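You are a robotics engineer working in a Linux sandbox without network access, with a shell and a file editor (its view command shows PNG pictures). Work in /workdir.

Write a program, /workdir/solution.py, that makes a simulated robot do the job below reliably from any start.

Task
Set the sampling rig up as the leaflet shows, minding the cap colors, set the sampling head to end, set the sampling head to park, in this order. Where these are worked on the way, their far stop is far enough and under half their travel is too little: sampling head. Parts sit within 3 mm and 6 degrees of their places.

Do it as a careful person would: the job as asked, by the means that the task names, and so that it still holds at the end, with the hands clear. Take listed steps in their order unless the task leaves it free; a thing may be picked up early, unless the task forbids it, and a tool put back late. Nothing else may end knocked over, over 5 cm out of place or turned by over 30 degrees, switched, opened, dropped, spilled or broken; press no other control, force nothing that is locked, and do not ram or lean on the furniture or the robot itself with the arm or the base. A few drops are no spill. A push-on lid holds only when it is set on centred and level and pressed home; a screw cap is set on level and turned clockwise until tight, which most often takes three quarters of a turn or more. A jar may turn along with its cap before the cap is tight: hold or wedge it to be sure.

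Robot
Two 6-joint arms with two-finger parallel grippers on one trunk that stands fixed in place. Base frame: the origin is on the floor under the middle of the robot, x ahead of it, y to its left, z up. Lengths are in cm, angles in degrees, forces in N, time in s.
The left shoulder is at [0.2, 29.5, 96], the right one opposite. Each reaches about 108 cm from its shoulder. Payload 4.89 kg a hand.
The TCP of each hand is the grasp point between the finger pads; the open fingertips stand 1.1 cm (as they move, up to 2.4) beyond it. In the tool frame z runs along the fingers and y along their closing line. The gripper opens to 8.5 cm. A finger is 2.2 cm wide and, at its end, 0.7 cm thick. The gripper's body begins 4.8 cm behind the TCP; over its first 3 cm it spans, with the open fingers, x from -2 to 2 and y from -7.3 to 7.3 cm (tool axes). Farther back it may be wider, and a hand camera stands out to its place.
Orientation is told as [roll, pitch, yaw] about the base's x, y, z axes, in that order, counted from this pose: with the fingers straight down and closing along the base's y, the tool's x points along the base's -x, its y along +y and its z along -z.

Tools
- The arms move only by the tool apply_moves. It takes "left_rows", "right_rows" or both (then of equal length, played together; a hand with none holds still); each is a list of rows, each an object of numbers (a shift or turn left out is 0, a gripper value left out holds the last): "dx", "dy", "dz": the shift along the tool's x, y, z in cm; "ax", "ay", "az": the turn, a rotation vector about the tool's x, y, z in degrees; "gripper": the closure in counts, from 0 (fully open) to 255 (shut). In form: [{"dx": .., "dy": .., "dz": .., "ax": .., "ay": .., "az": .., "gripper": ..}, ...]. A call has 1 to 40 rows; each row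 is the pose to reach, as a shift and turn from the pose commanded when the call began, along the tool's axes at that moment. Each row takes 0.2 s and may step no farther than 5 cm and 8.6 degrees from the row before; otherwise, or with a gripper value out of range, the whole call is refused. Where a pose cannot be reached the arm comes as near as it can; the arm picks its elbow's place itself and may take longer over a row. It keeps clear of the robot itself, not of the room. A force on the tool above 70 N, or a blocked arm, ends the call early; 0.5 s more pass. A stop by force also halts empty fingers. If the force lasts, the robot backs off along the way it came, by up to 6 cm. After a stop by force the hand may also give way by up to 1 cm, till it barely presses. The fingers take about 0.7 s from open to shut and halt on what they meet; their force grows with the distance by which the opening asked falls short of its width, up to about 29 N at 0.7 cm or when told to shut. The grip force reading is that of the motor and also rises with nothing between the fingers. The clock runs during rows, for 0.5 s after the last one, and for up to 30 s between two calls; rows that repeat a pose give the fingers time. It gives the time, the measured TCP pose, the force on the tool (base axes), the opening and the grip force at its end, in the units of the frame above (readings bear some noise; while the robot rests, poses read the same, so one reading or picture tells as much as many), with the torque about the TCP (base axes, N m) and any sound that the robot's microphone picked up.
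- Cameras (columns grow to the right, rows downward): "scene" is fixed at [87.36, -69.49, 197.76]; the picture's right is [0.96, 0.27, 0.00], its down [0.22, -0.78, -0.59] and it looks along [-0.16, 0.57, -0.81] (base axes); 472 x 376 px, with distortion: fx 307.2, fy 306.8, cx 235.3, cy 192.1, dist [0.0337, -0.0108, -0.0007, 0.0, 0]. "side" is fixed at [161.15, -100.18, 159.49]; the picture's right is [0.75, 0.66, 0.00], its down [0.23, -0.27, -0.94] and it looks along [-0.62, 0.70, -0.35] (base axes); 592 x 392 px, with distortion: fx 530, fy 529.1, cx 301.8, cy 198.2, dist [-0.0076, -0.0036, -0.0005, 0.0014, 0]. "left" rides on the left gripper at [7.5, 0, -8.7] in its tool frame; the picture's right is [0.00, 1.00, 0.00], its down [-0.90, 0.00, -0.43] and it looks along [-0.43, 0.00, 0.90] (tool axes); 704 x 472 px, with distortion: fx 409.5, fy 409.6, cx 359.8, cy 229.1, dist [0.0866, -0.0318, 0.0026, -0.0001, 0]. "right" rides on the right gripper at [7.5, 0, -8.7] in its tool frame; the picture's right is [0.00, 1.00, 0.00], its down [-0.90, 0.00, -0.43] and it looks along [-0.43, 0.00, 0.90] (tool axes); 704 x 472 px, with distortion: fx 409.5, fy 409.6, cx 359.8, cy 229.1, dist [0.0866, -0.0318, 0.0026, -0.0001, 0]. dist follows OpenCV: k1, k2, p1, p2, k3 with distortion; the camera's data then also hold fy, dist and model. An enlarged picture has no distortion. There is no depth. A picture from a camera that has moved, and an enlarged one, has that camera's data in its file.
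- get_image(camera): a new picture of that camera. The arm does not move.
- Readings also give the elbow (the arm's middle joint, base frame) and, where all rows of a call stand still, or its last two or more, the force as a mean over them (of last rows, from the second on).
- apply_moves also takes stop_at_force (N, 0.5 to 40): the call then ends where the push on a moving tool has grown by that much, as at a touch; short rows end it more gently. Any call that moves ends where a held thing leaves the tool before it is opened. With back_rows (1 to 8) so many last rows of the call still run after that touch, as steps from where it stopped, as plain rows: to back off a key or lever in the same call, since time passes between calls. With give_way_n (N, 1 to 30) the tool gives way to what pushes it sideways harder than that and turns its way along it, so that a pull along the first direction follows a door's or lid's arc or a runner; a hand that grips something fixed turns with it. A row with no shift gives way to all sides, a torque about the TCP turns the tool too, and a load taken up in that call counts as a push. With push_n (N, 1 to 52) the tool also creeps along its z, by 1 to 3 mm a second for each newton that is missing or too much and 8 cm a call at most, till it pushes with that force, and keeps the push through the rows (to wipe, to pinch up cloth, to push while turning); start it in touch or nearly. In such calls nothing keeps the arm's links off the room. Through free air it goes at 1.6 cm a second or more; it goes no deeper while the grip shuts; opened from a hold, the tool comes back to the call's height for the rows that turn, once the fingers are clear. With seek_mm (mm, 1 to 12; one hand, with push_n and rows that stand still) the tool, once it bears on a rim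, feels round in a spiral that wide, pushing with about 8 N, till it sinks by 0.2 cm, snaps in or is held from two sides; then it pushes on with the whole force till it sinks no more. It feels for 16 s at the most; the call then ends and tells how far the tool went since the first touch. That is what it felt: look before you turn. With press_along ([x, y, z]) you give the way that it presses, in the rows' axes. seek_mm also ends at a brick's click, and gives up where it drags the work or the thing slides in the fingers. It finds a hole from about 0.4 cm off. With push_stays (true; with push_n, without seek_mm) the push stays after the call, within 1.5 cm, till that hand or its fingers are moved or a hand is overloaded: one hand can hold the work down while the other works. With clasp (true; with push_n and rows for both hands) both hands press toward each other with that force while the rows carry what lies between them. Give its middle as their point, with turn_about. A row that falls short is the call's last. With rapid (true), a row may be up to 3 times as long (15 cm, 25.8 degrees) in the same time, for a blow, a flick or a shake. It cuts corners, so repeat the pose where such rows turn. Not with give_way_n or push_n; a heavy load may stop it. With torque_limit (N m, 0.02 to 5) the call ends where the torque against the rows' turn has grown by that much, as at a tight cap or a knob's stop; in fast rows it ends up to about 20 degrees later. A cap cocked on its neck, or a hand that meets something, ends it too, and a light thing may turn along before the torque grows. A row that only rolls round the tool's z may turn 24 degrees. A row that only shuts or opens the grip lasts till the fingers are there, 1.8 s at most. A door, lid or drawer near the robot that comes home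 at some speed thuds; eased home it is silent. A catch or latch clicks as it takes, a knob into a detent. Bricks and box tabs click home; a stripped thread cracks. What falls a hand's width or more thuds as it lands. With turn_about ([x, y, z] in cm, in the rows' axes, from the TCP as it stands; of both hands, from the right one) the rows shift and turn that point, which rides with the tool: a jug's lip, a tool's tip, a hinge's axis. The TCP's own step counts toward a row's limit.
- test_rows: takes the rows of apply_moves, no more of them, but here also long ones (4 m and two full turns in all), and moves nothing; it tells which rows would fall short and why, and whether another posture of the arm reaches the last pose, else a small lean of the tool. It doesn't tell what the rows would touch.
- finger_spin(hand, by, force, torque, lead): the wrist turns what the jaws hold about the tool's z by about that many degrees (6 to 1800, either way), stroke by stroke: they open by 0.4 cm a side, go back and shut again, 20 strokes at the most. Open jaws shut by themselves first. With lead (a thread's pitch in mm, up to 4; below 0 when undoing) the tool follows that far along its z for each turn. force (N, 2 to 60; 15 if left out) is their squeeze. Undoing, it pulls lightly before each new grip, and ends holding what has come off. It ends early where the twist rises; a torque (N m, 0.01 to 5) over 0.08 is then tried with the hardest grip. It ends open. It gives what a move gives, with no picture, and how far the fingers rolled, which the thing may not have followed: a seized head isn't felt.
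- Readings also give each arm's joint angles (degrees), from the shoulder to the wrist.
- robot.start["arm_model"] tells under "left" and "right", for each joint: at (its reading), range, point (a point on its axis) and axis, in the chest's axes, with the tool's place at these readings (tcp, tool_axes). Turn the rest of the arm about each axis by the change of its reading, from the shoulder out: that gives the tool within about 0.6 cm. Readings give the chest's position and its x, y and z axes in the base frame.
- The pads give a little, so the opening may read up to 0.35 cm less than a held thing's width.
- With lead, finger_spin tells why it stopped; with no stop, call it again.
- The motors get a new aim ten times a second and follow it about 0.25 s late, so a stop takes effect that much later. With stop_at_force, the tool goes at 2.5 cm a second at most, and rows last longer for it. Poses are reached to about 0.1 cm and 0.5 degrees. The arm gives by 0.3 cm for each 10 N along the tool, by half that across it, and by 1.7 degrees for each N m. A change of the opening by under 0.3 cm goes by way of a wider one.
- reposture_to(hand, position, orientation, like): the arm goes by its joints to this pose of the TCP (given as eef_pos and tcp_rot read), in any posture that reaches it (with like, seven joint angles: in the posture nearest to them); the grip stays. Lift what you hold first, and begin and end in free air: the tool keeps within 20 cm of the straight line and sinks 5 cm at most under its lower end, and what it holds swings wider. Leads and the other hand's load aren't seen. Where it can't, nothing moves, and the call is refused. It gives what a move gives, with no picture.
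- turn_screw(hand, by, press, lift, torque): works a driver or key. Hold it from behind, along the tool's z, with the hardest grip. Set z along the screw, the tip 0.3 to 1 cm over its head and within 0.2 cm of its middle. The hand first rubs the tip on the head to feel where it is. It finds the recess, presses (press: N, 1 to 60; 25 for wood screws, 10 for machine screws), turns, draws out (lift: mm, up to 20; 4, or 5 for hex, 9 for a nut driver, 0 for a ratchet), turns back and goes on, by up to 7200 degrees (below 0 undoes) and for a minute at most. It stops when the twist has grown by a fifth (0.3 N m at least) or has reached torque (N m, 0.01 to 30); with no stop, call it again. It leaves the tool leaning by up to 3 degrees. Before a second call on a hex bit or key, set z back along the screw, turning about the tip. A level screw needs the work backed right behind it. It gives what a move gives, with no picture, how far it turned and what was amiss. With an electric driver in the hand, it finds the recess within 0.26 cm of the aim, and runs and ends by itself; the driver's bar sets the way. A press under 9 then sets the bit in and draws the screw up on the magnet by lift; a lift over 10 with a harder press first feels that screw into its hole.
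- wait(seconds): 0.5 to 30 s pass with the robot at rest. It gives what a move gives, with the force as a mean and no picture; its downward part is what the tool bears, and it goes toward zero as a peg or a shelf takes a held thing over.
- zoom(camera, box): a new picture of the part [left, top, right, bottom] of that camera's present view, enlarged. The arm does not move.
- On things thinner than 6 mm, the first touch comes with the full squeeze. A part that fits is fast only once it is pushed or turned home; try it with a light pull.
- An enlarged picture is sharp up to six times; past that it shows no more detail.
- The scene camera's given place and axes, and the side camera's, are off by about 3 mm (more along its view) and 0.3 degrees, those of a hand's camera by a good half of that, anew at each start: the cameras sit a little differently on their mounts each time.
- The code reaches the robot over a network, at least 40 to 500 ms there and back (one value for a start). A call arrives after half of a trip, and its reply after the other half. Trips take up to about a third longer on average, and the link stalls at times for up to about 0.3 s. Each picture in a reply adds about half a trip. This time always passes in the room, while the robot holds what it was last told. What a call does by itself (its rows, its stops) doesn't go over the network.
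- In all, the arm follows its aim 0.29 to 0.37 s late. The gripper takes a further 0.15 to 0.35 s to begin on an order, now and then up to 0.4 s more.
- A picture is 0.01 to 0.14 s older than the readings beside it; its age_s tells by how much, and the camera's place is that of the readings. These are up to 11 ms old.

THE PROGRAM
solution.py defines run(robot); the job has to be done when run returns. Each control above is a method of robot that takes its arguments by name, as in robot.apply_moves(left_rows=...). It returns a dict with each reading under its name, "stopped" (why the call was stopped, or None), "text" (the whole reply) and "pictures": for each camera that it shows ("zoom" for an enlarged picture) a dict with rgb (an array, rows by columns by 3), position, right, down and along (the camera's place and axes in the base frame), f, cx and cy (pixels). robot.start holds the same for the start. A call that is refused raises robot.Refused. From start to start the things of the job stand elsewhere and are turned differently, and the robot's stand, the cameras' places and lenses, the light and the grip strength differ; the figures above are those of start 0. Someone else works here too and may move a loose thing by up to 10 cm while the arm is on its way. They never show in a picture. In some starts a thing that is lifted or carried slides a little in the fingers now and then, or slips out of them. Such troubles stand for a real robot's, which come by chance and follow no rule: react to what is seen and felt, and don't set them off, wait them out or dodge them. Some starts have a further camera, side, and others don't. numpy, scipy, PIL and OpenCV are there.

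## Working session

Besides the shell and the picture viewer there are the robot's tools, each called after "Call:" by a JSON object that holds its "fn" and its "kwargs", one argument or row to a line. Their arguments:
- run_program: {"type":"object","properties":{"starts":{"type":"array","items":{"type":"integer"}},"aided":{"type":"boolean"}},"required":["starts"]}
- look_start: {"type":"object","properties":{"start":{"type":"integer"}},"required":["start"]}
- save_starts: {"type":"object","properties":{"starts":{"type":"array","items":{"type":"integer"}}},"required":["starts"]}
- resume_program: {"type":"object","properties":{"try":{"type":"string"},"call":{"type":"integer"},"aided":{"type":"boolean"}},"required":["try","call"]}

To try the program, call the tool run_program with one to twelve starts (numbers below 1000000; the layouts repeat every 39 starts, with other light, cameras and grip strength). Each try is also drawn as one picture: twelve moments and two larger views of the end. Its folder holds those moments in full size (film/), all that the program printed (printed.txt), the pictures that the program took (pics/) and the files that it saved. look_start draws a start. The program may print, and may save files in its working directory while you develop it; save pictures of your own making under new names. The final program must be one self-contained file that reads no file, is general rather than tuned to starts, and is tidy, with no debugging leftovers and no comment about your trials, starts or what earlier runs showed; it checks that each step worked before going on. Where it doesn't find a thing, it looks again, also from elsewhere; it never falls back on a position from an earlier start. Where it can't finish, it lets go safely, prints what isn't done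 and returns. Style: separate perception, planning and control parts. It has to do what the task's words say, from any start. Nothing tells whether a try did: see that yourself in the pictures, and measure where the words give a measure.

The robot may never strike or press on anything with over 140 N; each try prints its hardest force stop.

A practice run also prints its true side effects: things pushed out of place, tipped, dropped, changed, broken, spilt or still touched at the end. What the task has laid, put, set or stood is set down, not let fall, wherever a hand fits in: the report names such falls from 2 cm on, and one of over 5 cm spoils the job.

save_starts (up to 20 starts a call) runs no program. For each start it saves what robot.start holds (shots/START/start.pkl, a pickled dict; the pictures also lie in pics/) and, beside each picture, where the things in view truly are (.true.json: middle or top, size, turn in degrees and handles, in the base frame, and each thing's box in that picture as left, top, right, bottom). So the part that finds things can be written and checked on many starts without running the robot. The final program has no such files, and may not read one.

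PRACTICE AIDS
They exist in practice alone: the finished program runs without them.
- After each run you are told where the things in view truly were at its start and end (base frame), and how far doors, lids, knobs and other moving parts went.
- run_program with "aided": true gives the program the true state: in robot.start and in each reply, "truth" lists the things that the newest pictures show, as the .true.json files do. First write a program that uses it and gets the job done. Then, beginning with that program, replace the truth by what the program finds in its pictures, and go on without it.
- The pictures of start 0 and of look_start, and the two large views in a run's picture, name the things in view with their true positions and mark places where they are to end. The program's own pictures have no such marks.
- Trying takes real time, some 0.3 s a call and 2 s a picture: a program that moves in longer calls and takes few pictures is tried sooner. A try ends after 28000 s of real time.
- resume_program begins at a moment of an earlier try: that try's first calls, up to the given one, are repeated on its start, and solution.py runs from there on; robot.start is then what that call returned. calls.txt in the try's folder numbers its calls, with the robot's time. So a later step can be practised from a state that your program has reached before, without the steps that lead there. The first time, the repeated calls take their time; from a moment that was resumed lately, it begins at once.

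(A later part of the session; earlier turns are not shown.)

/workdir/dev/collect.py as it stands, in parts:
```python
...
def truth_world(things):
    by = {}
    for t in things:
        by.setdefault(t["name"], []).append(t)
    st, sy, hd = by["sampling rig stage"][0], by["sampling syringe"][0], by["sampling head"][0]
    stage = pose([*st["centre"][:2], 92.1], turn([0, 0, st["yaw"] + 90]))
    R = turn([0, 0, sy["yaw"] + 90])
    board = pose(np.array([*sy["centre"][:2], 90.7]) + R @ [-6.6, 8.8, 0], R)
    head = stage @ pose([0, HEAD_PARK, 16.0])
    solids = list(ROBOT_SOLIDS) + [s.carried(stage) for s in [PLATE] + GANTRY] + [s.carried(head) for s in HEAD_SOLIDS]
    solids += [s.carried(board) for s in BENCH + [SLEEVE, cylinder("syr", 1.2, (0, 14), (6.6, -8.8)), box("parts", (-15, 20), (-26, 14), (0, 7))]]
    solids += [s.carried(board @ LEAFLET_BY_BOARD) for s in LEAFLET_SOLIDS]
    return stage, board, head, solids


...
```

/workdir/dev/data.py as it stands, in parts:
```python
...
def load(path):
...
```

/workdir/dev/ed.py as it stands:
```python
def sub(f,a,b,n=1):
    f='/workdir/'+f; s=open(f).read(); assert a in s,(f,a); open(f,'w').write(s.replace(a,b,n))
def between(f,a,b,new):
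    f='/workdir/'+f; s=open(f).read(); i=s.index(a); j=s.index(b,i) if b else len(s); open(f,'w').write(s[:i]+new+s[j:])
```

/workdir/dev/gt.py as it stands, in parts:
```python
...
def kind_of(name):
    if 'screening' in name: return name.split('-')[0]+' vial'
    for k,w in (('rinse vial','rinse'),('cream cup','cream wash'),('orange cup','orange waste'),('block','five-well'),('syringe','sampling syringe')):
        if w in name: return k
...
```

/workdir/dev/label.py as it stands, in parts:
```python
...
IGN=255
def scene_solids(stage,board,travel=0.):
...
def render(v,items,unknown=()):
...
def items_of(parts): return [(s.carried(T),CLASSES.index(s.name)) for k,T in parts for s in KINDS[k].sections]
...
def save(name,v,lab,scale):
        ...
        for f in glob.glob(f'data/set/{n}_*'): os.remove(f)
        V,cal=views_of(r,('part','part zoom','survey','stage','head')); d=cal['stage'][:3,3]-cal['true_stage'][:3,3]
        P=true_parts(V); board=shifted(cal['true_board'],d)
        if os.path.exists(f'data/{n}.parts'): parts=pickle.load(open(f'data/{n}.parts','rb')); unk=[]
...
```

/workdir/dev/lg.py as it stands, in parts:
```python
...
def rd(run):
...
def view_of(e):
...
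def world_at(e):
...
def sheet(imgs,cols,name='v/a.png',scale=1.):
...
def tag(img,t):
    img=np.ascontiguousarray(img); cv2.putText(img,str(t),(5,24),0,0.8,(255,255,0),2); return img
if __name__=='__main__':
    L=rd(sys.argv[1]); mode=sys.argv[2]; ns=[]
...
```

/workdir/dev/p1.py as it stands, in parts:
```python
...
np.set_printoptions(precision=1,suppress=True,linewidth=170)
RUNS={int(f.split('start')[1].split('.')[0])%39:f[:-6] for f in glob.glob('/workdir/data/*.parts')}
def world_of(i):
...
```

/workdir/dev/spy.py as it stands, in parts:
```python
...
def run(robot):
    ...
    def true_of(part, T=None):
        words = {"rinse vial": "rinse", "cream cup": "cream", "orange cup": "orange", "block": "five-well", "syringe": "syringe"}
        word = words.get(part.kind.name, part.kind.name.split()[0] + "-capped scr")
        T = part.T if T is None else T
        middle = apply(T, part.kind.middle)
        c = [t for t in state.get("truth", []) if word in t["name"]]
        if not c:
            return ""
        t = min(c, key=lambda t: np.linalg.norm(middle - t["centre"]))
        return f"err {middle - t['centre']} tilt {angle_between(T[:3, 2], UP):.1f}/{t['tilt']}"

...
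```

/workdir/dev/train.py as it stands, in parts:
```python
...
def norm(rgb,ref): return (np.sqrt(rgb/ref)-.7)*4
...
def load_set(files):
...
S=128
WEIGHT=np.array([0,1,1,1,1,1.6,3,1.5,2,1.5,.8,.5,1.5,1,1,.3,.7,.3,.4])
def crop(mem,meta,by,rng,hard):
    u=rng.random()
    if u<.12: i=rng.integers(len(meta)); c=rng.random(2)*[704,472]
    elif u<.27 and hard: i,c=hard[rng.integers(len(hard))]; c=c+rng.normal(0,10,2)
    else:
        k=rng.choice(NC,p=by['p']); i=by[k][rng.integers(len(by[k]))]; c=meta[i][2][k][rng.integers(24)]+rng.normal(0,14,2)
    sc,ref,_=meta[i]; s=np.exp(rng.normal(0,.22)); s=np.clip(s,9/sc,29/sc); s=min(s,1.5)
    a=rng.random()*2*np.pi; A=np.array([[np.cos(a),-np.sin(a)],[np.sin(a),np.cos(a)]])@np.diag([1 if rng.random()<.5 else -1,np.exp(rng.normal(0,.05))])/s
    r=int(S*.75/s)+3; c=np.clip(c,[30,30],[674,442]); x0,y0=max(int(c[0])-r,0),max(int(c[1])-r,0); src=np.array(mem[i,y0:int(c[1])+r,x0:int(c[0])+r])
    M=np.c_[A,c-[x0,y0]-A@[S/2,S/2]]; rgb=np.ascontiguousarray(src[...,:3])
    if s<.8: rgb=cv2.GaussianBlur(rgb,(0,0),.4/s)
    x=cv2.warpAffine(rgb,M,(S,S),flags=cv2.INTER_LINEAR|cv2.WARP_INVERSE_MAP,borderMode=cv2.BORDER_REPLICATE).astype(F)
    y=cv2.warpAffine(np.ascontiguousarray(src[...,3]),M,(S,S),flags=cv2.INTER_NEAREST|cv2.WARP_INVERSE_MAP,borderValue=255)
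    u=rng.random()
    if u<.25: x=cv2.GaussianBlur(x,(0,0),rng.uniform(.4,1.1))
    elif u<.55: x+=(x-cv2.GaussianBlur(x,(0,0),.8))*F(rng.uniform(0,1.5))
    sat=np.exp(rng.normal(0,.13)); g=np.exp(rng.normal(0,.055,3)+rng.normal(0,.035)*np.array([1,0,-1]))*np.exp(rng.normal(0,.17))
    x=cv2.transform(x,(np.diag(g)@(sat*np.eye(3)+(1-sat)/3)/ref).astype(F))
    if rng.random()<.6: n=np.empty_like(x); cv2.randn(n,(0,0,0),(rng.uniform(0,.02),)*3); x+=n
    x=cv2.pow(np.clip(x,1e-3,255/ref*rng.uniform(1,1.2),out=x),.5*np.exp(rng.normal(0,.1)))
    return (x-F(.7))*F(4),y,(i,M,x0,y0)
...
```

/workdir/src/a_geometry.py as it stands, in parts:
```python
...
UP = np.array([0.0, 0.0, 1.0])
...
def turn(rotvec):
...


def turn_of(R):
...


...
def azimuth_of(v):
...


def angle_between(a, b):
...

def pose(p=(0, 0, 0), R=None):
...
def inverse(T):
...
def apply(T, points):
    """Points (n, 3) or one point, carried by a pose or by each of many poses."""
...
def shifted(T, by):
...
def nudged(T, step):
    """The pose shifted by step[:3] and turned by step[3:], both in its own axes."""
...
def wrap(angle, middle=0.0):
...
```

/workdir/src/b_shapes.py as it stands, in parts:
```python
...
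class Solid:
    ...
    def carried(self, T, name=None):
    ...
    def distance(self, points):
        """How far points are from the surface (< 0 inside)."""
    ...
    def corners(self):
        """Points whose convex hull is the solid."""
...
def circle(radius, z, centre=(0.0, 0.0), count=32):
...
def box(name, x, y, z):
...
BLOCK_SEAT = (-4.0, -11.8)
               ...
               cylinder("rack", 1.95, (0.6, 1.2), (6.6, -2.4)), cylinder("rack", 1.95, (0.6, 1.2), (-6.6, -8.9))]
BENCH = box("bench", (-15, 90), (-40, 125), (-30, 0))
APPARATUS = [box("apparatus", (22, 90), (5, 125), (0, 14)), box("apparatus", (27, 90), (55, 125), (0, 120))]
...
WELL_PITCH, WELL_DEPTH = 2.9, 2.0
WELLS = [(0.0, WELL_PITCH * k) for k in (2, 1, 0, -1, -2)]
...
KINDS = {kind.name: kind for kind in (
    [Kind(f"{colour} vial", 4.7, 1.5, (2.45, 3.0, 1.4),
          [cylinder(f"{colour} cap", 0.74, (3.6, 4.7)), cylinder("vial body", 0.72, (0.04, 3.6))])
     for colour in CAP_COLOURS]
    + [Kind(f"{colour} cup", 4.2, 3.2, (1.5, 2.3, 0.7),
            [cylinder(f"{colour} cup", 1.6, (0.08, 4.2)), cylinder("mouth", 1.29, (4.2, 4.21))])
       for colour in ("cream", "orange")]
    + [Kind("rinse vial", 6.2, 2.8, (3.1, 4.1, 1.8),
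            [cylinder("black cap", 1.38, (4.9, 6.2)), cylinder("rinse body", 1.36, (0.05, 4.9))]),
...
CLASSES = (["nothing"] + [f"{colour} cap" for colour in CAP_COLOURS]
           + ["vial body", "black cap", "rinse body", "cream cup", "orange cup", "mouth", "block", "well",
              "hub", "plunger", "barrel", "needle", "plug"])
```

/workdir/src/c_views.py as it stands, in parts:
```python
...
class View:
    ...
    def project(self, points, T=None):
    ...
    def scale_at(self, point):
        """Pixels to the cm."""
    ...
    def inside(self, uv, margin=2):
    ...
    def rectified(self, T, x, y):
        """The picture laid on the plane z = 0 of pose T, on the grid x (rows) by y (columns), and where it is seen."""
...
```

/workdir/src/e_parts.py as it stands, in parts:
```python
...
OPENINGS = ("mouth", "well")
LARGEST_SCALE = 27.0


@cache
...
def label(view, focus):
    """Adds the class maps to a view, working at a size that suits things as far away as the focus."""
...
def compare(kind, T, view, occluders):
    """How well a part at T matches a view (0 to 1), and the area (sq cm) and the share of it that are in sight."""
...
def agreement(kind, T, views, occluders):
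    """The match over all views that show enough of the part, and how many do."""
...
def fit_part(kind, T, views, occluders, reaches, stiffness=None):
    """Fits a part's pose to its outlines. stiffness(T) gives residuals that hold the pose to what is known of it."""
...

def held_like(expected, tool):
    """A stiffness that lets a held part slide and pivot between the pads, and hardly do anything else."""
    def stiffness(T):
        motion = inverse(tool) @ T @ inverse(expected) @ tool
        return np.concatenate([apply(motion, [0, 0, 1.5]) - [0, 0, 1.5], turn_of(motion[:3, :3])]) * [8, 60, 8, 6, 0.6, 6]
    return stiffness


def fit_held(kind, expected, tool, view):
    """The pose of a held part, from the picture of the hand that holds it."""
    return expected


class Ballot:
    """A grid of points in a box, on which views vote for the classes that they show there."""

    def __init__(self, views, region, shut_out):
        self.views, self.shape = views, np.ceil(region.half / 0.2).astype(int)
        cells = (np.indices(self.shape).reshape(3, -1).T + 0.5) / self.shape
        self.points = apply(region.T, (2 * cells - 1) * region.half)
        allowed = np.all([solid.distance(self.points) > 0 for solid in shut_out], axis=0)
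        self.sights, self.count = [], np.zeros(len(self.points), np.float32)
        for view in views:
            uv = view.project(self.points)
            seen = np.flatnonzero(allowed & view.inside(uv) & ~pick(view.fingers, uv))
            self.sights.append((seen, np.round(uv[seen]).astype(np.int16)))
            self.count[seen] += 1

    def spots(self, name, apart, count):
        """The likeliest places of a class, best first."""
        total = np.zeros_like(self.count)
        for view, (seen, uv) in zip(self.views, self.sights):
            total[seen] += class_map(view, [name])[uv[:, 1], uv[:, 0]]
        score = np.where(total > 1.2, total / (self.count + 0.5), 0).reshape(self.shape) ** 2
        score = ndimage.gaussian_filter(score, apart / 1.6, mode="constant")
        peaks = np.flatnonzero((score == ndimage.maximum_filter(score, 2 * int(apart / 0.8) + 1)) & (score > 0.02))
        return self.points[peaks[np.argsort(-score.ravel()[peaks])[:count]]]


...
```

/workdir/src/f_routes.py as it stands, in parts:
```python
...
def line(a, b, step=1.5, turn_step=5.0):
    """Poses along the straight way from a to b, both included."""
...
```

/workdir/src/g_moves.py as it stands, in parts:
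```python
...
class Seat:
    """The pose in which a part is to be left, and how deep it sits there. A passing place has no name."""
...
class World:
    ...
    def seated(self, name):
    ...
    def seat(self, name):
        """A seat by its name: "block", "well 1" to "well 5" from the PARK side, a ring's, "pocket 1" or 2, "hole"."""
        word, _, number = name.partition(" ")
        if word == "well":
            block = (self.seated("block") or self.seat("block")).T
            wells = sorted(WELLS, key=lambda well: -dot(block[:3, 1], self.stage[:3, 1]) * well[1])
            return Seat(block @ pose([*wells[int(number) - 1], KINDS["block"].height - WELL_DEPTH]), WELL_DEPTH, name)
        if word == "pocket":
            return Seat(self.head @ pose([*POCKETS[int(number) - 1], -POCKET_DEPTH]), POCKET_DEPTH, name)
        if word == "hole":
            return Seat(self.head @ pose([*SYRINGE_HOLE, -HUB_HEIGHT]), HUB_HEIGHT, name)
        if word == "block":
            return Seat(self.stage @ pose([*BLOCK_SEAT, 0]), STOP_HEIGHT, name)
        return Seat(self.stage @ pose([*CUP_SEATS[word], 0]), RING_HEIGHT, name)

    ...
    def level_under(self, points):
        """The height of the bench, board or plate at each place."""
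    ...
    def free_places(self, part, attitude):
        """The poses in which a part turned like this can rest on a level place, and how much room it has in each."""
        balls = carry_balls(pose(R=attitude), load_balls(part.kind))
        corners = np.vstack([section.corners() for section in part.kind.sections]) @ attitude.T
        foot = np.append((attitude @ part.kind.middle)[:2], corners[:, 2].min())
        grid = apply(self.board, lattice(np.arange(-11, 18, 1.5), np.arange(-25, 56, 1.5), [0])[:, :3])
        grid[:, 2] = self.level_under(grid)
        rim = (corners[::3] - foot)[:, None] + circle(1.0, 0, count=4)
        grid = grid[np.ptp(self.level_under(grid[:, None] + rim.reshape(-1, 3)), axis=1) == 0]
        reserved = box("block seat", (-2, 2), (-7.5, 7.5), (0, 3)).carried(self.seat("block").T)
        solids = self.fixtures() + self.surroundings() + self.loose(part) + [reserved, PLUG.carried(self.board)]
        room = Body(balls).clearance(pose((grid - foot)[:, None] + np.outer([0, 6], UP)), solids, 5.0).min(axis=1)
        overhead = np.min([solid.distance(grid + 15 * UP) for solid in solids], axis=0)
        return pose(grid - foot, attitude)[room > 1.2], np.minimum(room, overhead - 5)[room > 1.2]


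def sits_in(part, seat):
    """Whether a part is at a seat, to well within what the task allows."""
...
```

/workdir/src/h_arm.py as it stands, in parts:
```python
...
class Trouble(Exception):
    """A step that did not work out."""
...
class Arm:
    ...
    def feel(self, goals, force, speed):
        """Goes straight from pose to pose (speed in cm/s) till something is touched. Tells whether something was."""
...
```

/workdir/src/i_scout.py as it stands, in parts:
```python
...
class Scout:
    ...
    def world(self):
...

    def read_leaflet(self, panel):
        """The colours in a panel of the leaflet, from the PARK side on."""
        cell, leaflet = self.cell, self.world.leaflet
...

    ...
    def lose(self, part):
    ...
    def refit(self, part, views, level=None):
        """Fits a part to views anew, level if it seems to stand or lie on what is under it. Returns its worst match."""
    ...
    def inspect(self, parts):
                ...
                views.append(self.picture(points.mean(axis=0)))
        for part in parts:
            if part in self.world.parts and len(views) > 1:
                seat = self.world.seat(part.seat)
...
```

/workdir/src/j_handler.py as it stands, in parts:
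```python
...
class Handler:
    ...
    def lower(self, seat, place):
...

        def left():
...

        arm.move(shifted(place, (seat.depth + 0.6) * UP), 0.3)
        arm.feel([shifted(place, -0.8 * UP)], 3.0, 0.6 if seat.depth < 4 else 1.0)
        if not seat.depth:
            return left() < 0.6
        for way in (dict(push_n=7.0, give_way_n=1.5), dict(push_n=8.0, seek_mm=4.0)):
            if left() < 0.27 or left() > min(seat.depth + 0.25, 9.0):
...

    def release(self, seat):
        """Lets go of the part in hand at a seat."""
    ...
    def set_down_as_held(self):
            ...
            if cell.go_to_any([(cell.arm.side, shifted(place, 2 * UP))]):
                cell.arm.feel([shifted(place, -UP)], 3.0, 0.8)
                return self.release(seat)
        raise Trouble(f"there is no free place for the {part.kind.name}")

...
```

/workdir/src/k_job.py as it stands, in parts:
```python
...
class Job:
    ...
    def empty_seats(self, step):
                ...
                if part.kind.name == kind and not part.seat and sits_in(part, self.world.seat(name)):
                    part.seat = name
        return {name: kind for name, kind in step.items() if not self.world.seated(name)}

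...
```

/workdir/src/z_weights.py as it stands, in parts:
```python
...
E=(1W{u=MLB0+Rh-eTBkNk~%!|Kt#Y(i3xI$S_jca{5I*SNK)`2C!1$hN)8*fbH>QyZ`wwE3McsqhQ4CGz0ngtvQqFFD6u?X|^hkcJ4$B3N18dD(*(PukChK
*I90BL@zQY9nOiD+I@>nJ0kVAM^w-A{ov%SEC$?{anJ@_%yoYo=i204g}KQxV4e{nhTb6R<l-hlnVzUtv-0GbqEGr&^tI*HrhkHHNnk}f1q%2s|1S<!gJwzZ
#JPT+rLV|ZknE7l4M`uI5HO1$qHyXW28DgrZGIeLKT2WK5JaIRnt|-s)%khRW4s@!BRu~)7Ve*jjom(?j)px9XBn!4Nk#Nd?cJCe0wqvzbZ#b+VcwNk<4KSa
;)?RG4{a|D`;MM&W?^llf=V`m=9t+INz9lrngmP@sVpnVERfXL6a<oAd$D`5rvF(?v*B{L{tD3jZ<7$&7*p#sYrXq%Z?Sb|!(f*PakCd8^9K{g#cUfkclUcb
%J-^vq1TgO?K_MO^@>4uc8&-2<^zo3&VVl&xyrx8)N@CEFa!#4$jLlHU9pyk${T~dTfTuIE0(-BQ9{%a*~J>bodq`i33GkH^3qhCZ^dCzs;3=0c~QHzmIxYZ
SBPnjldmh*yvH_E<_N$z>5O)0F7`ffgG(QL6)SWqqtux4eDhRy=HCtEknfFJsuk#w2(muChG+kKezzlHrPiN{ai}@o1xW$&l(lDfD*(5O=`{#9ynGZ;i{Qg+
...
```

```bash
cd /workdir; grep -v "search\|lose block\|study block\|inspect block" runs/016_start4/notes.txt | cut -c1-170 | head -50; grep -h "STOPPED\|raised" runs/016_*/notes.txt | cut -c1-250
```

```text
[34 86s] calibrate [43.79 61.48 92.04] 45.08 ['left', 'right']
[38 97s] find_head 0.00
[59 154s] lose white vial [78.49 15.95 92.99] err [-0.11 -0.05 -0.01] tilt 0.0/0
[69 175s] next_move block [block] left tilts 15/15 to block cost 0.8 open 5.1
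[71 181s] confirm block True err [-0.01  0.06 -0.06] tilt 0.0/0
[74 190s] close_in gap 4.0 off [-0.04  0.01  0.09] F [-0.19 -0.25  1.89]
[77 196s] look_in_hand gap 4.0 err [ 0.04  0.08 -0.12] tilt 0.1/0
[79 202s] lower True off [-0.02  0.02 -0.  ] F [ 0.1  0.9 -2.8] stopped in row 15 (left hand): the force on the tool changed by as much as was asked; the commanded pose n
[82 206s] release block
[90 225s] next_move green vial [orange cup] left tilts 0/0 to None cost 13.8 open 5.2
[96 245s] confirm orange cup True err [-0.02 -0.07 -0.06] tilt 0.0/0
[99 253s] close_in gap 3.2 off [-0.02 -0.04 -0.  ] F [ 0.1  -0.02  0.04]
[103 262s] look_in_hand gap 3.2 err [-0.07 -0.01 -0.04] tilt 0.1/0
[105 268s] lower True off [ 0.01 -0.04 -0.74] F [-0.6 -0.4 -0.1] None
[108 272s] lose orange cup [78.62  8.43 92.66] err [ 1.22  5.43 91.06] tilt 0.0/90
[108 272s] release None
[244 624s] next_move block [block] left tilts 7/0 to block cost 0.5 open 6.0
[246 628s] confirm block True err [ 0.05  0.06 -0.05] tilt 0.0/0
[249 637s] close_in gap 3.99 off [-0.01  0.07 -0.04] F [-1.89  1.04  0.44]
[252 642s] look_in_hand gap 3.99 err [ 0.   -0.   -0.12] tilt 0.1/0
[254 648s] lower True off [-0.    0.01 -0.03] F [-0.2 -0.7 -2.2] stopped in row 15 (left hand): the force on the tool changed by as much as was asked; the commanded pose 
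[257 652s] release block
[265 669s] next_move green vial [green vial] left tilts 15/75 to well 4 cost 6.7 open 3.5
[267 676s] confirm green vial True err [-0.04  0.07 -0.02] tilt 90.0/90
[270 683s] close_in gap 1.49 off [ 0.03 -0.02  0.02] F [-0.03 -0.08 -0.07]
[275 700s] look_in_hand gap 1.49 err [-0.02  0.06 -0.06] tilt 0.3/0
[278 707s] press_down [52.44 46.47 97.3 ] F [-0.3  -0.34  0.08] None
[279 725s] press_down [52.54 46.56 96.74] F [-0.72 -0.46  7.06] None
[279 725s] lower True off [ 0.13  0.16 -0.09] F [-0.72 -0.46  7.06] None
[282 729s] release well 4
[286 739s] next_move blue vial [blue vial] left tilts 0/0 to well 1 cost 0.5 open 3.5
[288 744s] confirm blue vial True err [-0.12 -0.08 -0.01] tilt 0.0/0
[291 752s] close_in gap 1.49 off [ 0.02  0.04 -0.01] F [-0.12  0.07 -0.1 ]
[295 760s] look_in_hand gap 1.49 err [-0.05 -0.11 -0.11] tilt 0.0/1
[298 767s] press_down [45.22 54.5  98.23] F [-0.8  -0.6   1.11] None
[298 767s] lower True off [-0.04  0.01  0.15] F [-0.8  -0.6   1.11] None
[301 771s] release well 1
[305 780s] next_move red vial [red vial] left tilts 0/0 to well 2 cost 0.5 open 2.6
[307 784s] confirm red vial True err [-0.07 -0.05 -0.01] tilt 0.0/0
[310 792s] close_in gap 1.45 off [ 0.1   0.03 -0.01] F [ 0.02 -0.17  0.08]
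[314 802s] look_in_hand gap 1.45 err [ 0.01 -0.11 -0.03] tilt 0.1/1
[316 810s] lower True off [ 0.04  0.03 -0.01] F [-0.4 -0.5 -0.5] stopped in row 25 (left hand): the force on the tool changed by as much as was asked; the commanded pose 
[319 814s] release well 2
[323 822s] next_move white vial [white vial] left tilts 0/0 to well 3 cost 0.5 open 3.5
[325 826s] confirm white vial True err [-0.05 -0.04 -0.01] tilt 0.0/0
[328 834s] close_in gap 1.49 off [-0.03  0.03  0.02] F [0.   0.26 0.04]
[332 844s] look_in_hand gap 1.49 err [ 0.02 -0.01 -0.1 ] tilt 0.3/1
[334 851s] lower True off [ 0.    0.04 -0.01] F [-0.6 -0.5 -0.1] stopped in row 24 (left hand): the force on the tool changed by as much as was asked; the commanded pose 
[337 856s] release well 3
[341 864s] next_move yellow vial [yellow vial] left tilts 0/0 to well 5 cost 0.5 open 3.5
[119 329s] pick_up raised something has been moved
[131 359s] pick_up raised something has been moved
[70 206s] STOPPED stopped in row 2 (left hand): it sank and bears again, or is held from two sides; the commanded pose is now the measured one
```

```bash
cd /workdir; cat > dev/q1.py <<'E'
from lg import *
out=[]
for run in ('016_start4','016_start22'):
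    L=rd(run); E=[e for e in L.values() if 'pic' in e]; w=world_at(E[-1])
    X,Y=np.arange(45,-25,-.2),np.arange(100,-40,-.2); acc=np.zeros((len(X),len(Y),3)); cnt=np.zeros((len(X),len(Y),1))
    for e in E[:5]+[e for e in E if e['tag']=='survey'][:12]:
        v=view_of(e); im,seen=v.rectified(w.board,X,Y); wt=(seen*v.scale_at(w.board[:3,3])**0)[...,None]; acc+=im*wt; cnt+=wt
    im=np.ascontiguousarray((acc/np.maximum(cnt,1)).astype('u1'))
    for y in range(-40,101,10): cv2.line(im,(int((100-y)/.2),0),(int((100-y)/.2),350),(0,255,0),1); cv2.putText(im,str(y),(int((100-y)/.2)-25,12),0,.4,(255,0,0),1)
    for x in range(-20,45,10): cv2.line(im,(0,int((45-x)/.2)),(700,int((45-x)/.2)),(0,255,0),1); cv2.putText(im,str(x),(2,int((45-x)/.2)),0,.4,(255,0,0),1)
    out.append(im)
sheet(out,1,scale=1.5)
E
python3 dev/q1.py
```

```text
(no output)
```

View /workdir/v/a.png

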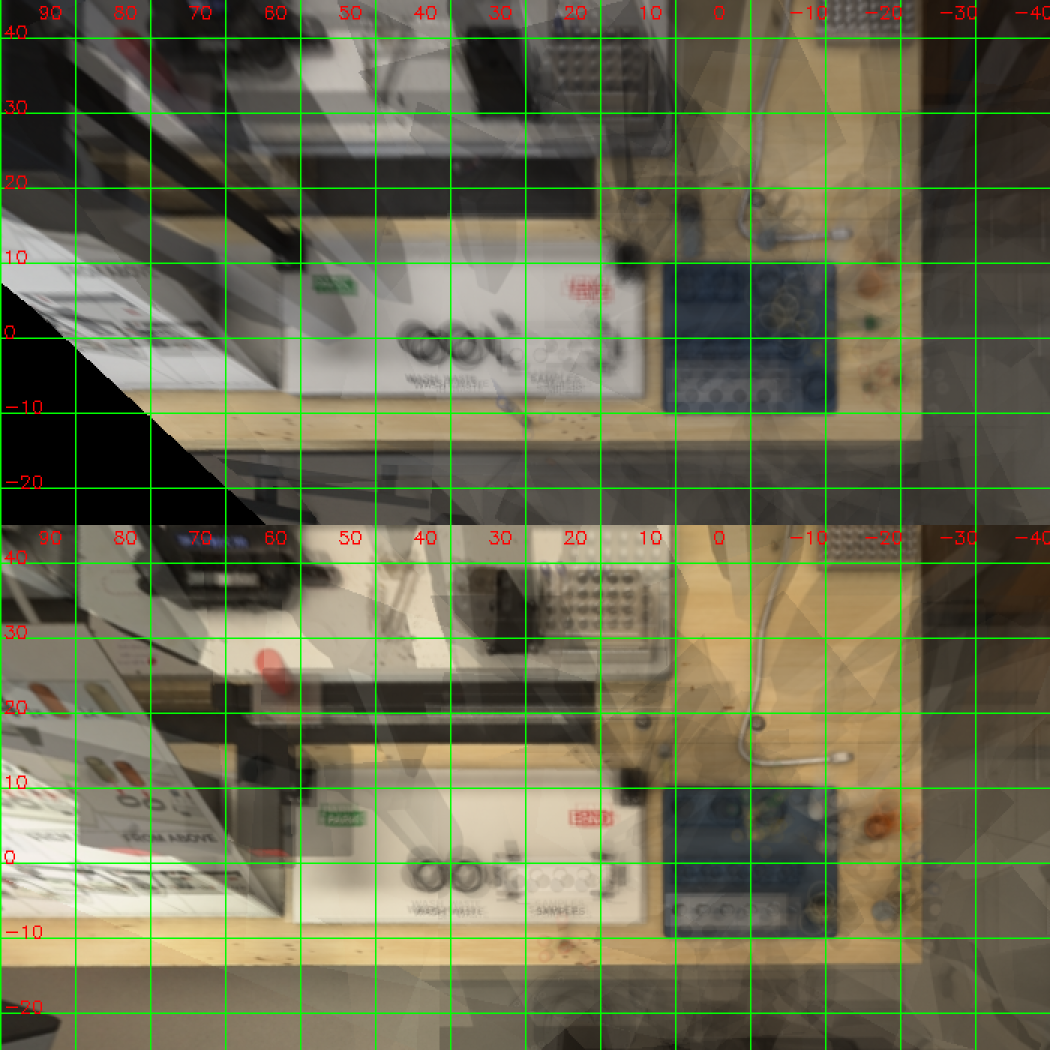

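```bash
cd /workdir/dev; python3 - <<'E'
from ed import *
sub('src/b_shapes.py','BENCH = box("bench", (-15, 90), (-40, 125), (-30, 0))','BENCH = box("bench", (-15, 90), (-24, 125), (-30, 0))\nWORK_TOP = box("work top", (-12.8, 17.3), (-21, 58), (-1, 20))')
sub('src/g_moves.py','np.arange(-11, 18, 1.5), np.arange(-25, 56, 1.5)','np.arange(-10.3, 16, 1.5), np.arange(-18, 56, 1.5)')
sub('src/g_moves.py','''        rim = (corners[::3] - foot)[:, None] + circle(1.0, 0, count=4)
        grid = grid[np.ptp(self.level_under(grid[:, None] + rim.reshape(-1, 3)), axis=1) == 0]
''','''        rims = grid[:, None] + ((corners[::3] - foot)[:, None] + circle(0.8, 0, count=4)).reshape(-1, 3)
        grid = grid[(np.ptp(self.level_under(rims), axis=1) == 0) & (WORK_TOP.carried(self.board).distance(rims).max(axis=1) < 0)]
''')
sub('src/j_handler.py','''        arm.feel([shifted(place, -0.8 * UP)], 3.0, 0.6 if seat.depth < 4 else 1.0)
        if not seat.depth:
            return left() < 0.6
''','''        if not arm.feel([shifted(place, -1.0 * UP)], 3.0, 0.6 if seat.depth < 4 else 1.0):
            return False
        if not seat.depth:
            return left() < 0.6
''')
sub('src/j_handler.py','''                cell.arm.feel([shifted(place, -UP)], 3.0, 0.8)
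                return self.release(seat)
''','''                if cell.arm.feel([shifted(place, -2 * UP)], 3.0, 0.8):
                    return self.release(seat)
''')
E
cat > label2.py <<'E'
"""Labels the pictures of spy logs."""
from lg import *
import label as LB
from label import render,scene_solids,items_of,IGN
R0={int(f.split('start')[1].split('.')[0])%39:f[:-6] for f in glob.glob('/workdir/data/*.parts')}
def kind_of(n):
    if 'five-well' in n: return 'block'
    if 'screening' in n: return n.split('-')[0]+' vial'
    for w,k in (('rinse','rinse vial'),('cream','cream cup'),('orange w','orange cup'),('sampling syr','syringe')):
        if w in n: return k
def tiltof(T): return angle_between(T[:3,2],UP)
def mid(k,T): return apply(T,KINDS[k].middle)
def true_state(e,static,d,stage,later=()):
    """poses of the parts (calibrated frame), unknown spheres, travel"""
    parts,unk,travel=[],[],None
    w=[(k,T) for k,T,_ in e['world'][3]]
    for t in e['truth']:
        if t['name']=='sampling head': travel=t['now']
        k=kind_of(t['name'])
        if not k: continue
        c=np.array(t['centre'])+d; T=None
        if e['load'] and e['load'][0]==k:
            N=e['tool']@e['load'][1]
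            if np.linalg.norm(mid(k,N)-c)<3:
                if np.linalg.norm(mid(k,N)-c)<.2 and abs(tiltof(N)-t['tilt'])<1.6: parts.append((k,shifted(N,.4*(c-mid(k,N))),True))
                else: unk.append((c,np.linalg.norm(t['size'])/2+.2))
                continue
        near=lambda L,tol:[T for kk,T in L if kk==k and np.linalg.norm(mid(k,T)-c)<tol and abs(tiltof(T)-t['tilt'])<2.5]
        if near(static,.2) and (k!='block' or abs(wrap(2*(azimuth_of(near(static,.2)[0][:3,1])-t['yaw'])))<4): T=near(static,.2)[0]
        elif t['tilt']<=1:
            yaw=t['yaw']-90
            if k=='block' and abs(wrap(2*(yaw-azimuth_of(stage[:3,0]))))<2.2: yaw=azimuth_of(stage[:3,0])
            T=pose(c-KINDS[k].middle,turn(yaw*UP)); own=near(w+list(later),.13)
            if own and k!='block': T=shifted(T,.5*(mid(k,own[0])-c))
        elif k!='block' and near(w+list(later),.2): T=near(w+list(later),.2)[0]
        if T is None: unk.append((c,np.linalg.norm(t['size'])/2+.2))
        else: parts.append((k,T,False))
    return parts,unk,travel
def frames(run):
    L=rd(run); i=int(run.split('start')[1])%39; E=[e for e in L.values() if 'pic' in e and e['world'] and e['truth'] and e['tag'] not in('calibrate','read_leaflet')]
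    if not E: return
    cal=pickle.load(open(R0[i]+'.cal','rb')); e0=cal['stage'][:3,3]-cal['true_stage'][:3,3]
    stage=E[-1]['world'][0]; d=stage[:3,3]-cal['true_stage'][:3,3]
    static=[(k,shifted(T,d-e0)) for k,T in pickle.load(open(R0[i]+'.parts','rb'))]; board=shifted(cal['true_board'],d)
    for j,e in enumerate(E):
        later=[(k,T) for f in E[j+1:j+4] for k,T,_ in f['world'][3]]
        parts,unk,travel=true_state(e,static,d,stage,later)
        yield e,parts,unk,stage,board,(e['world'][2] if travel is None else travel),d
def labelled(e,parts,unk,stage,board,travel):
    v=view_of(e)
    items=items_of([p[:2] for p in parts])+[(box('plug',(13.3,14.5),(-13.7,-10.9),(0,.65)).carried(board),CLASSES.index('plug'))]+[(s,0) for s in scene_solids(stage,board,travel)]
    return v,render(v,items,unk)
if __name__=='__main__':
    ims=[]; seen_states={}
    for run in sys.argv[1:]:
        for f in glob.glob(f'/workdir/data/set/{run}_*'): os.remove(f)
        count=0; eyes=[]
        for e,parts,unk,stage,board,travel,d in frames(run):
            state=tuple(np.round([mid(k,T) for k,T,_ in sorted(parts,key=lambda p:p[0])]).ravel()); eye=e['tool']
            if any(s==state and np.linalg.norm(T-eye)<2 for s,T in eyes): continue
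            eyes.append((state,eye))
            v,lab=labelled(e,parts,unk,stage,board,travel)
            if ((lab>0)&(lab<IGN)).sum()<1500 and e['n']%3: continue
            held=[v.scale_at(mid(k,T)) for k,T,h in parts if h]
            seen=[v.scale_at(mid(k,T)) for k,T,h in parts if v.inside(v.project(mid(k,T))) and (mid(k,T)-v.eye)@v.T[:3,2]>5]
            LB.save(f"{run}_{'h' if held else 'n'}{e['n']}",v,lab,held[0] if held else np.median(seen) if seen else v.f/30); count+=1
        print(run,count,flush=True)
E
cd ..; time python3 dev/label2.py 015_start18; ls data/set | wc -l; ls data/set | grep 015_start18 | tr '\n' ' '; sed -n '120,200p' dev/train.py; ls data | grep -v "start\|set"
```

```text
015_start18 34
1181
015_start18_h107_34.2.png 015_start18_h10_32.3.png 015_start18_h112_34.2.png 015_start18_h122_34.3.png 015_start18_h142_34.7.png 015_start18_h20_32.4.png 015_start18_h212_31.5.png 015_start18_h237_24.6.png 015_start18_h242_24.5.png 015_start18_h252_24.5.png 015_start18_h51_30.4.png 015_start18_h56_30.4.png 015_start18_h66_30.4.png 015_start18_h87_31.0.png 015_start18_n100_24.7.png 015_start18_n133_28.4.png 015_start18_n135_26.7.png 015_start18_n147_33.6.png 015_start18_n153_24.1.png 015_start18_n157_23.6.png 015_start18_n165_15.9.png 015_start18_n202_13.7.png 015_start18_n204_22.7.png 015_start18_n228_12.2.png 015_start18_n231_16.1.png 015_start18_n263_12.5.png 015_start18_n272_26.0.png 015_start18_n281_26.2.png 015_start18_n40_22.1.png 015_start18_n43_21.4.png 015_start18_n4_23.3.png 015_start18_n77_22.2.png 015_start18_n80_22.7.png 015_start18_n98_22.2.png     z,T=forward(P,X); h=S//2
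    z-=z.max(0); np.exp(z,out=z); z/=z.sum(0)
    Yp=np.full((B,h+2,h+2,4),255,'u1'); Yp[:,1:-1,1:-1]=s2d(Y[...,None]); Yp=Yp.reshape(-1,4)
    ok=np.flatnonzero(Yp.view('u4')[:,0]&0x80808080==0); L=Yp[ok].astype(np.intp); N=z.shape[1]
    fg=L.any(1); w=np.zeros(N,F); w[ok]=1/(B*h*h)
    zf=z.reshape(-1); idx=L*N+ok[:,None]; p=zf[idx]; nll=-np.log(p+1e-6).mean(1); loss=nll.sum()/(B*h*h)
    bad=np.zeros(N,F); bad[ok]=(nll>1.5)&~fg; bad=bad.reshape(B,h+2,h+2)
    for b in range(B):
        m=cv2.erode(bad[b],np.ones((3,3),'u1'))
        if m.sum()>3:
            q=np.argwhere(m>0); q=q[rng.integers(len(q))][::-1]*2-2; i,M,x0,y0=I[b]; hard.append((i,M@[*q,1]+[x0,y0])); del hard[:-400]
    for j in range(4): zf[idx[:,j]]-=.25
    z*=w
    return backward(P,T,z),loss
def ortho(g):
    x=g/(np.linalg.norm(g)+1e-9); t=x.shape[0]>x.shape[1]
    if t: x=x.T
    for _ in range(5): a=x@x.T; x=3.4445*x+(-4.775*a+2.0315*a@a)@x
    return x.T if t else x
def worker(rank,P,mem,meta,by,buf,bar,steps,lr0,out):
    rng=np.random.default_rng(rank+int(time.time())); sizes=np.cumsum([0]+[p.size for p in P]); sh=np.frombuffer(buf,F).reshape(2,2,-1)
    m=[np.zeros_like(p) for p in P]; v=[np.zeros_like(p) for p in P]; t0=time.time(); acc=[]; hard=[]
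    for t in range(1,steps+1):
        tot=0
        for _ in range(3):
            D,loss=grad(P,mem,meta,by,rng,2,hard); tot=tot+np.concatenate([d.ravel() for d in D]); acc.append(loss)
        sh[t%2,rank]=tot/3; bar.wait(); g=(sh[t%2,0]+sh[t%2,1])/2; n=np.linalg.norm(g); g*=min(1,1.5/n)
        lr=lr0*min(t/100,1,(1-t/steps)/.7+.01)
        for i,p in enumerate(P):
            d=g[sizes[i]:sizes[i+1]].reshape(p.shape); m[i]=.93*m[i]+.07*d
            if i%2==0 and 0<i<len(P)-2:
                u=(.93*m[i]+.07*d).reshape(-1,p.shape[-1]); p*=1-lr*.03; p-=F(lr*.2*max(u.shape)**.5)*ortho(u).reshape(p.shape)
            else: v[i]=.99*v[i]+.01*d*d; p-=F(lr)*m[i]/(1-.93**t)/(np.sqrt(v[i]/(1-.99**t))+1e-8)
        if rank==0 and (t%500==0 or t==50 or t==steps):
            print(t,round(time.time()-t0),round(float(np.mean(acc)),4),flush=True); acc=[]; pickle.dump(P,open(out,'wb'))
if __name__=='__main__':
    steps,lr,out=int(sys.argv[1]),float(sys.argv[2]),sys.argv[3]
    P=pickle.load(open(sys.argv[4],'rb')) if len(sys.argv)>4 else init(np.random.default_rng(0)); print(sum(p.size for p in P),'weights')
    mem,meta=load_set(sorted(glob.glob('/workdir/data/set/*.png')))
    by={k:[i for i,m in enumerate(meta) if k in m[2]] for k in range(NC)}; p=WEIGHT*[len(by[k])>0 for k in range(NC)]; by['p']=p/p.sum()
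    buf=mp.RawArray('f',4*sum(p.size for p in P)); bar=mp.Barrier(2)
    ps=[mp.Process(target=worker,args=(r,P,mem,meta,by,buf,bar,steps,lr,out)) for r in range(2)]
    [p.start() for p in ps]; [p.join() for p in ps]
mem.npy
net0.pkl
net1.pkl
net2.pkl
p1.txt
prep.txt
tilted.txt
train0.txt
train1.txt
train2.txt
real	0m12.238s
user	0m10.974s
sys	0m1.104s
```

```bash
cd /workdir; cat > dev/q2.py <<'E'
from lg import *
import label as LB
ims=[]
for f in sys.argv[1:]:
    f=glob.glob(f'/workdir/data/set/{f}_*')[0]; im=cv2.imread(f,-1); rgb,lab=im[...,:3].copy(),im[...,3]
    edge=(cv2.dilate(lab,np.ones((2,2),'u1'))!=cv2.erode(lab,np.ones((2,2),'u1'))); rgb[edge]=(0,255,0); rgb[(lab==255)]=rgb[lab==255]//2+np.array([60,0,60],'u1')
    ims.append(tag(rgb[:472,:704],os.path.basename(f)[:-4]))
sheet(ims,3 if len(ims)>4 else 2,scale=.75 if len(ims)>4 else 1)
E
(python3 dev/label2.py 016_start0 016_start1 016_start2 012_start0 & python3 dev/label2.py 016_start4 016_start8 016_start22; wait); ls data/set | grep "016_start[48]_h" | tr '\n' ' '; python3 dev/q2.py 015_start18_h107 015_start18_h212 015_start18_h237 016_start4_h77 016_start4_h275 016_start4_h332
```

```text
016_start0 107
016_start4 190
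016_start1 104
016_start8 137
016_start2 124
016_start22 47
012_start0 188
016_start4_h103_33.3.png 016_start4_h252_32.9.png 016_start4_h275_30.5.png 016_start4_h295_30.5.png 016_start4_h314_30.6.png 016_start4_h332_30.5.png 016_start4_h350_30.5.png 016_start4_h77_31.7.png 016_start8_h115_31.5.png 016_start8_h135_31.1.png 016_start8_h154_31.0.png 016_start8_h174_31.4.png 016_start8_h66_35.1.png 016_start8_h89_34.0.png 
```

View /workdir/v/a.png

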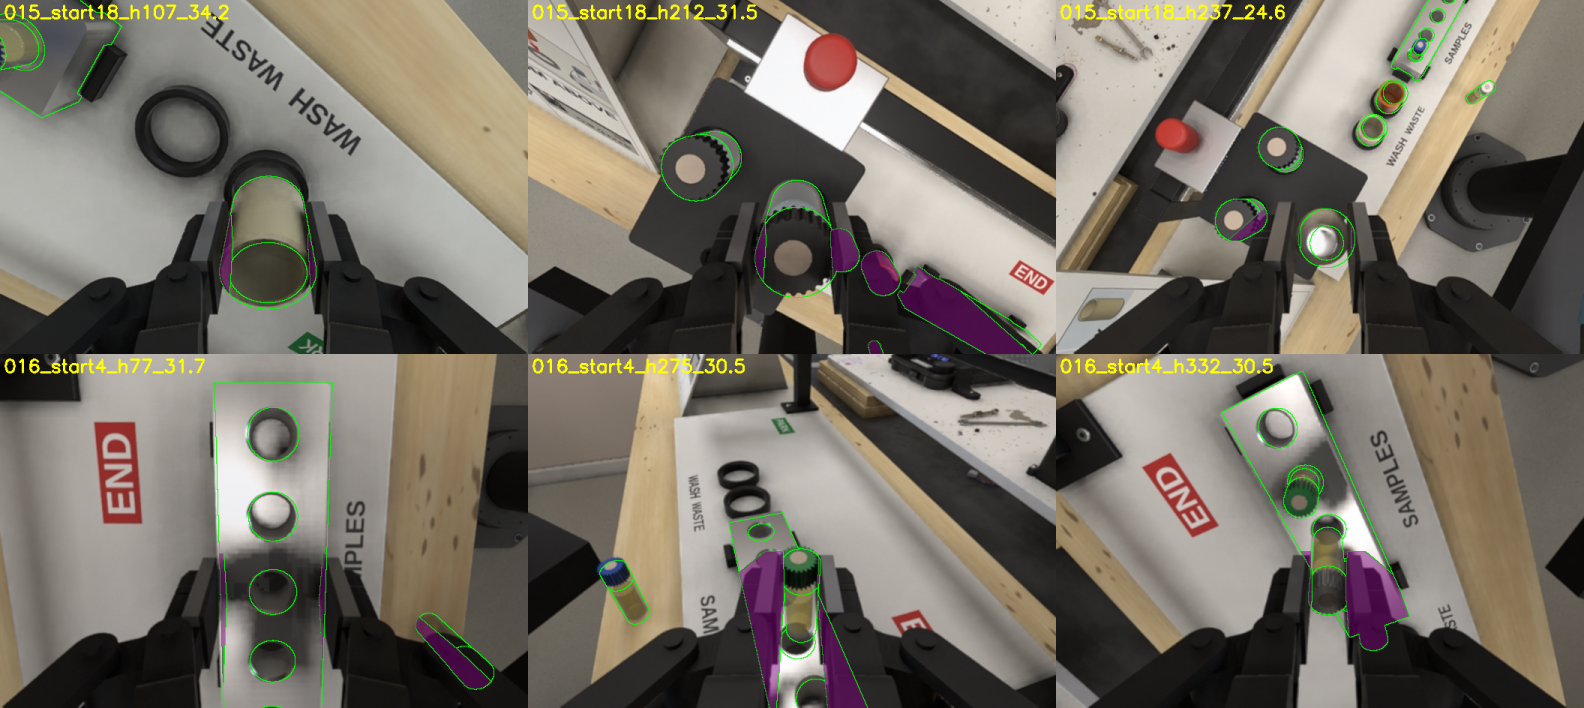

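```bash
cd /workdir; (python3 dev/label2.py 015_start0 015_start16 015_start29 014_start0 014_start3 & python3 dev/label2.py 015_start3 015_start38 014_start16 014_start29; wait) 2>&1 | tail -12; ls data/set | wc -l;  ls data/set | grep -c _h; head -3 data/train2.txt; tail -3 data/train2.txt; grep -h "train.py" /tmp/bash_jobs.*/*/cmd* 2>/dev/null | tail -3; cat dev/pack.py
```

```text
015_start0 2
015_start16 4
015_start3 38
015_start29 36
014_start0 17
014_start3 5
015_start38 28
014_start16 5
014_start29 0
2213
123
84179 weights
50 13 0.1382
500 138 0.1927
13000 2883 0.1243
13500 2969 0.1207
14000 3046 0.1211
import sys,pickle,numpy as np,lzma,base64
P=pickle.load(open(sys.argv[1],'rb')); levels=int(sys.argv[2]) if len(sys.argv)>2 else 31; data=b''
for i,(w,b) in enumerate(zip(P[::2],P[1::2])):
    w=w.reshape(-1,w.shape[-1]); n=127 if w.size<1000 else levels
    sc=(np.abs(w).max(0)/n+1e-6).astype('f2'); data+=sc.tobytes()+b.astype('f2').tobytes()+np.clip(np.round(w/sc.astype('f4')),-127,127).astype('i1').tobytes()
t=base64.b85encode(lzma.compress(data,preset=9)).decode()
open('/workdir/src/z_weights.py','w').write('# '+'='*85+'\n# The weights of the network in classify\n# '+'='*85+'\n\nWEIGHTS = """\n'+'\n'.join(t[i:i+120] for i in range(0,len(t),120))+'\n"""\n')
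print(len(t),'chars')
```

```bash
cd /workdir/dev; python3 - <<'E'
from ed import *
sub('dev/train.py','''    elif u<.27 and hard:''','''    elif u>.88:
        i=by['held'][rng.integers(len(by['held']))]; c=np.array([358,rng.uniform(200,400)])+rng.normal(0,22,2)
    elif u<.27 and hard:''')
sub('dev/train.py','''    mem,meta=load_set(sorted(glob.glob('/workdir/data/set/*.png')))
''','''    files=sorted(glob.glob('/workdir/data/set/*.png')); held=[f for f in files if '_h' in f]; rest=[f for f in files if '_h' not in f]
    share=np.array([.3 if '/012_' in f or '/016_' in f else 1. for f in rest]); keep=np.argsort(np.random.default_rng().random(len(rest))**(1/share))[::-1][:2000-len(held)]
    files=held+[rest[k] for k in keep]; mem,meta=load_set(files)
''')
sub('dev/train.py',"by['p']=p/p.sum()","by['p']=p/p.sum(); by['held']=list(range(len(held)))")
sub('dev/train.py',"WEIGHT=np.array([0,1,1,1,1,1.6,3,1.5,2,1.5,.8,.5,1.5,1,1,.3,.7,.3,.4])","WEIGHT=np.array([0,1,1,1,1,1.6,3,1.5,2,1.5,.8,.5,2.5,1.5,1,.4,.7,.3,.3])")
E
cd ..; nohup python3 dev/train.py 5000 0.002 data/net3.pkl data/net2.pkl > data/train3.txt 2>&1 &
sleep 200; cat /workdir/data/train3.txt
```

```text
84179 weights
50 6 0.3531
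500 55 0.2857
```

```bash
cd /workdir/dev; python3 - <<'E'
from ed import *
between('src/g_moves.py','''            block = (self.seated("block")''','        if word == "pocket"','''            foot = [*np.add(BLOCK_SEAT, WELLS[int(number) - 1]), KINDS["block"].height - WELL_DEPTH]
            return Seat(self.stage @ pose(foot), WELL_DEPTH, name)
''')
between('src/i_scout.py','''        for part in parts:
            if part in self.world.parts and len(views) > 1:''',None,'''        if len(views) < 2:
            raise Trouble("the seated parts could not be looked over")
        for part in parts:
            if part in self.world.parts:
                part.views = views
                self.judge_seating(part)

    def judge_seating(self, part):
        """A part keeps its seat if it is measured there, or if its views match it there as well as anywhere."""
        seat, occluders = self.world.seat(part.seat), self.world.occluders(part)
        at_seat = agreement(part.kind, seat.T, part.views, occluders)[0]
        self.refit(part, part.views, seat.T[2, 3])
        as_fitted = agreement(part.kind, part.T, part.views, occluders)[0]
        if max(at_seat, as_fitted) < 0.45:
            self.lose(part)
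        elif sits_in(part, seat) or at_seat > max(as_fitted - 0.02, 0.7):
            part.T = seat.T
        else:
            part.seat = None
''')
sub('src/k_job.py','part.seat = name\n','part.seat, part.T = name, self.world.seat(name).T\n')
between('src/e_parts.py','def held_like(','class Ballot','''def held_like(expected, tool):
    """A stiffness that lets a held part slide and pivot between the pads, and hardly do anything else."""
    def stiffness(T):
        motion = inverse(tool) @ T @ inverse(expected) @ tool
        return np.concatenate([apply(motion, PAD_MIDDLE) - PAD_MIDDLE, turn_of(motion[:3, :3])]) * [6, 30, 6, 6, 0.4, 6]
    return stiffness


def fit_held(kind, expected, tool, view):
    """The pose of a held part from the picture of the hand that holds it, and how well it matches."""
    def refined(T):
        T = fit_part(kind, T, [view], [], (0.4, 0.25, 0.2), held_like(T, tool))
        return compare(kind, T, view, [])[0], T

    match, T = refined(expected)
    if match < 0.8:
        pads = tool @ pose(PAD_MIDDLE)
        slips = [nudged(pads, [x, 0, z, 0, pivot, 0]) @ inverse(pads) @ expected
                 for x in (-1, -0.5, 0, 0.5, 1) for z in (-0.6, 0, 0.6, 1.2) for pivot in (-45, -30, -18, -8, 0, 8, 18, 30, 45)]
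        for slip in sorted(slips, key=lambda slip: -compare(kind, slip, view, [])[0])[:4]:
            other = refined(slip)
            match, T = other if other[0] > match + 0.04 else (match, T)
    return T, match


''')
sub('src/e_parts.py','LARGEST_SCALE = 27.0\n','LARGEST_SCALE = 27.0\nPAD_MIDDLE = np.array([0.0, 0.0, 1.5])\n')
E
cat > q3.py <<'E'
from label2 import *
for run in sys.argv[1:]:
    for e,parts,unk,stage,board,travel,d in frames(run):
        if not e['load'] or e['tag']=='release': continue
        k=KINDS[e['load'][0]]; N=e['tool']@e['load'][1]; v=label(view_of(e),mid(k.name,N))
        T,m=fit_held(k,N,e['tool'],v); H=inverse(e['tool']); ends=np.outer([0,k.height],UP)
        t=min((t for t in e['truth'] if kind_of(t['name'])==k.name),key=lambda t:np.linalg.norm(t['centre']-mid(k.name,N)))
        print(run[-4:],e['n'],k.name[:7],'tl',round(angle_between(e['tool'][:3,2],-UP)),'m %.2f/%.2f'%(compare(k,N,v,[])[0],m),'foot,top',(apply(H@T,ends)-apply(H@N,ends)).ravel(),'piv %.1f'%turn_of((H@T@inverse(H@N))[:3,:3])[1],'true',H[:3,:3]@(t['centre']+d-mid(k.name,N)),t['tilt'])
E
sleep 330; cat ../data/train3.txt
```

```text
84179 weights
50 6 0.3531
500 55 0.2857
1000 128 0.2498
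1500 255 0.2388
2000 387 0.2247
```

```bash
sleep 560; cat /workdir/data/train3.txt
```

```text
84179 weights
50 6 0.3531
500 55 0.2857
1000 128 0.2498
1500 255 0.2388
2000 387 0.2247
2500 525 0.2101
3000 578 0.2126
3500 629 0.204
4000 677 0.1931
4500 725 0.1838
5000 773 0.1761
```

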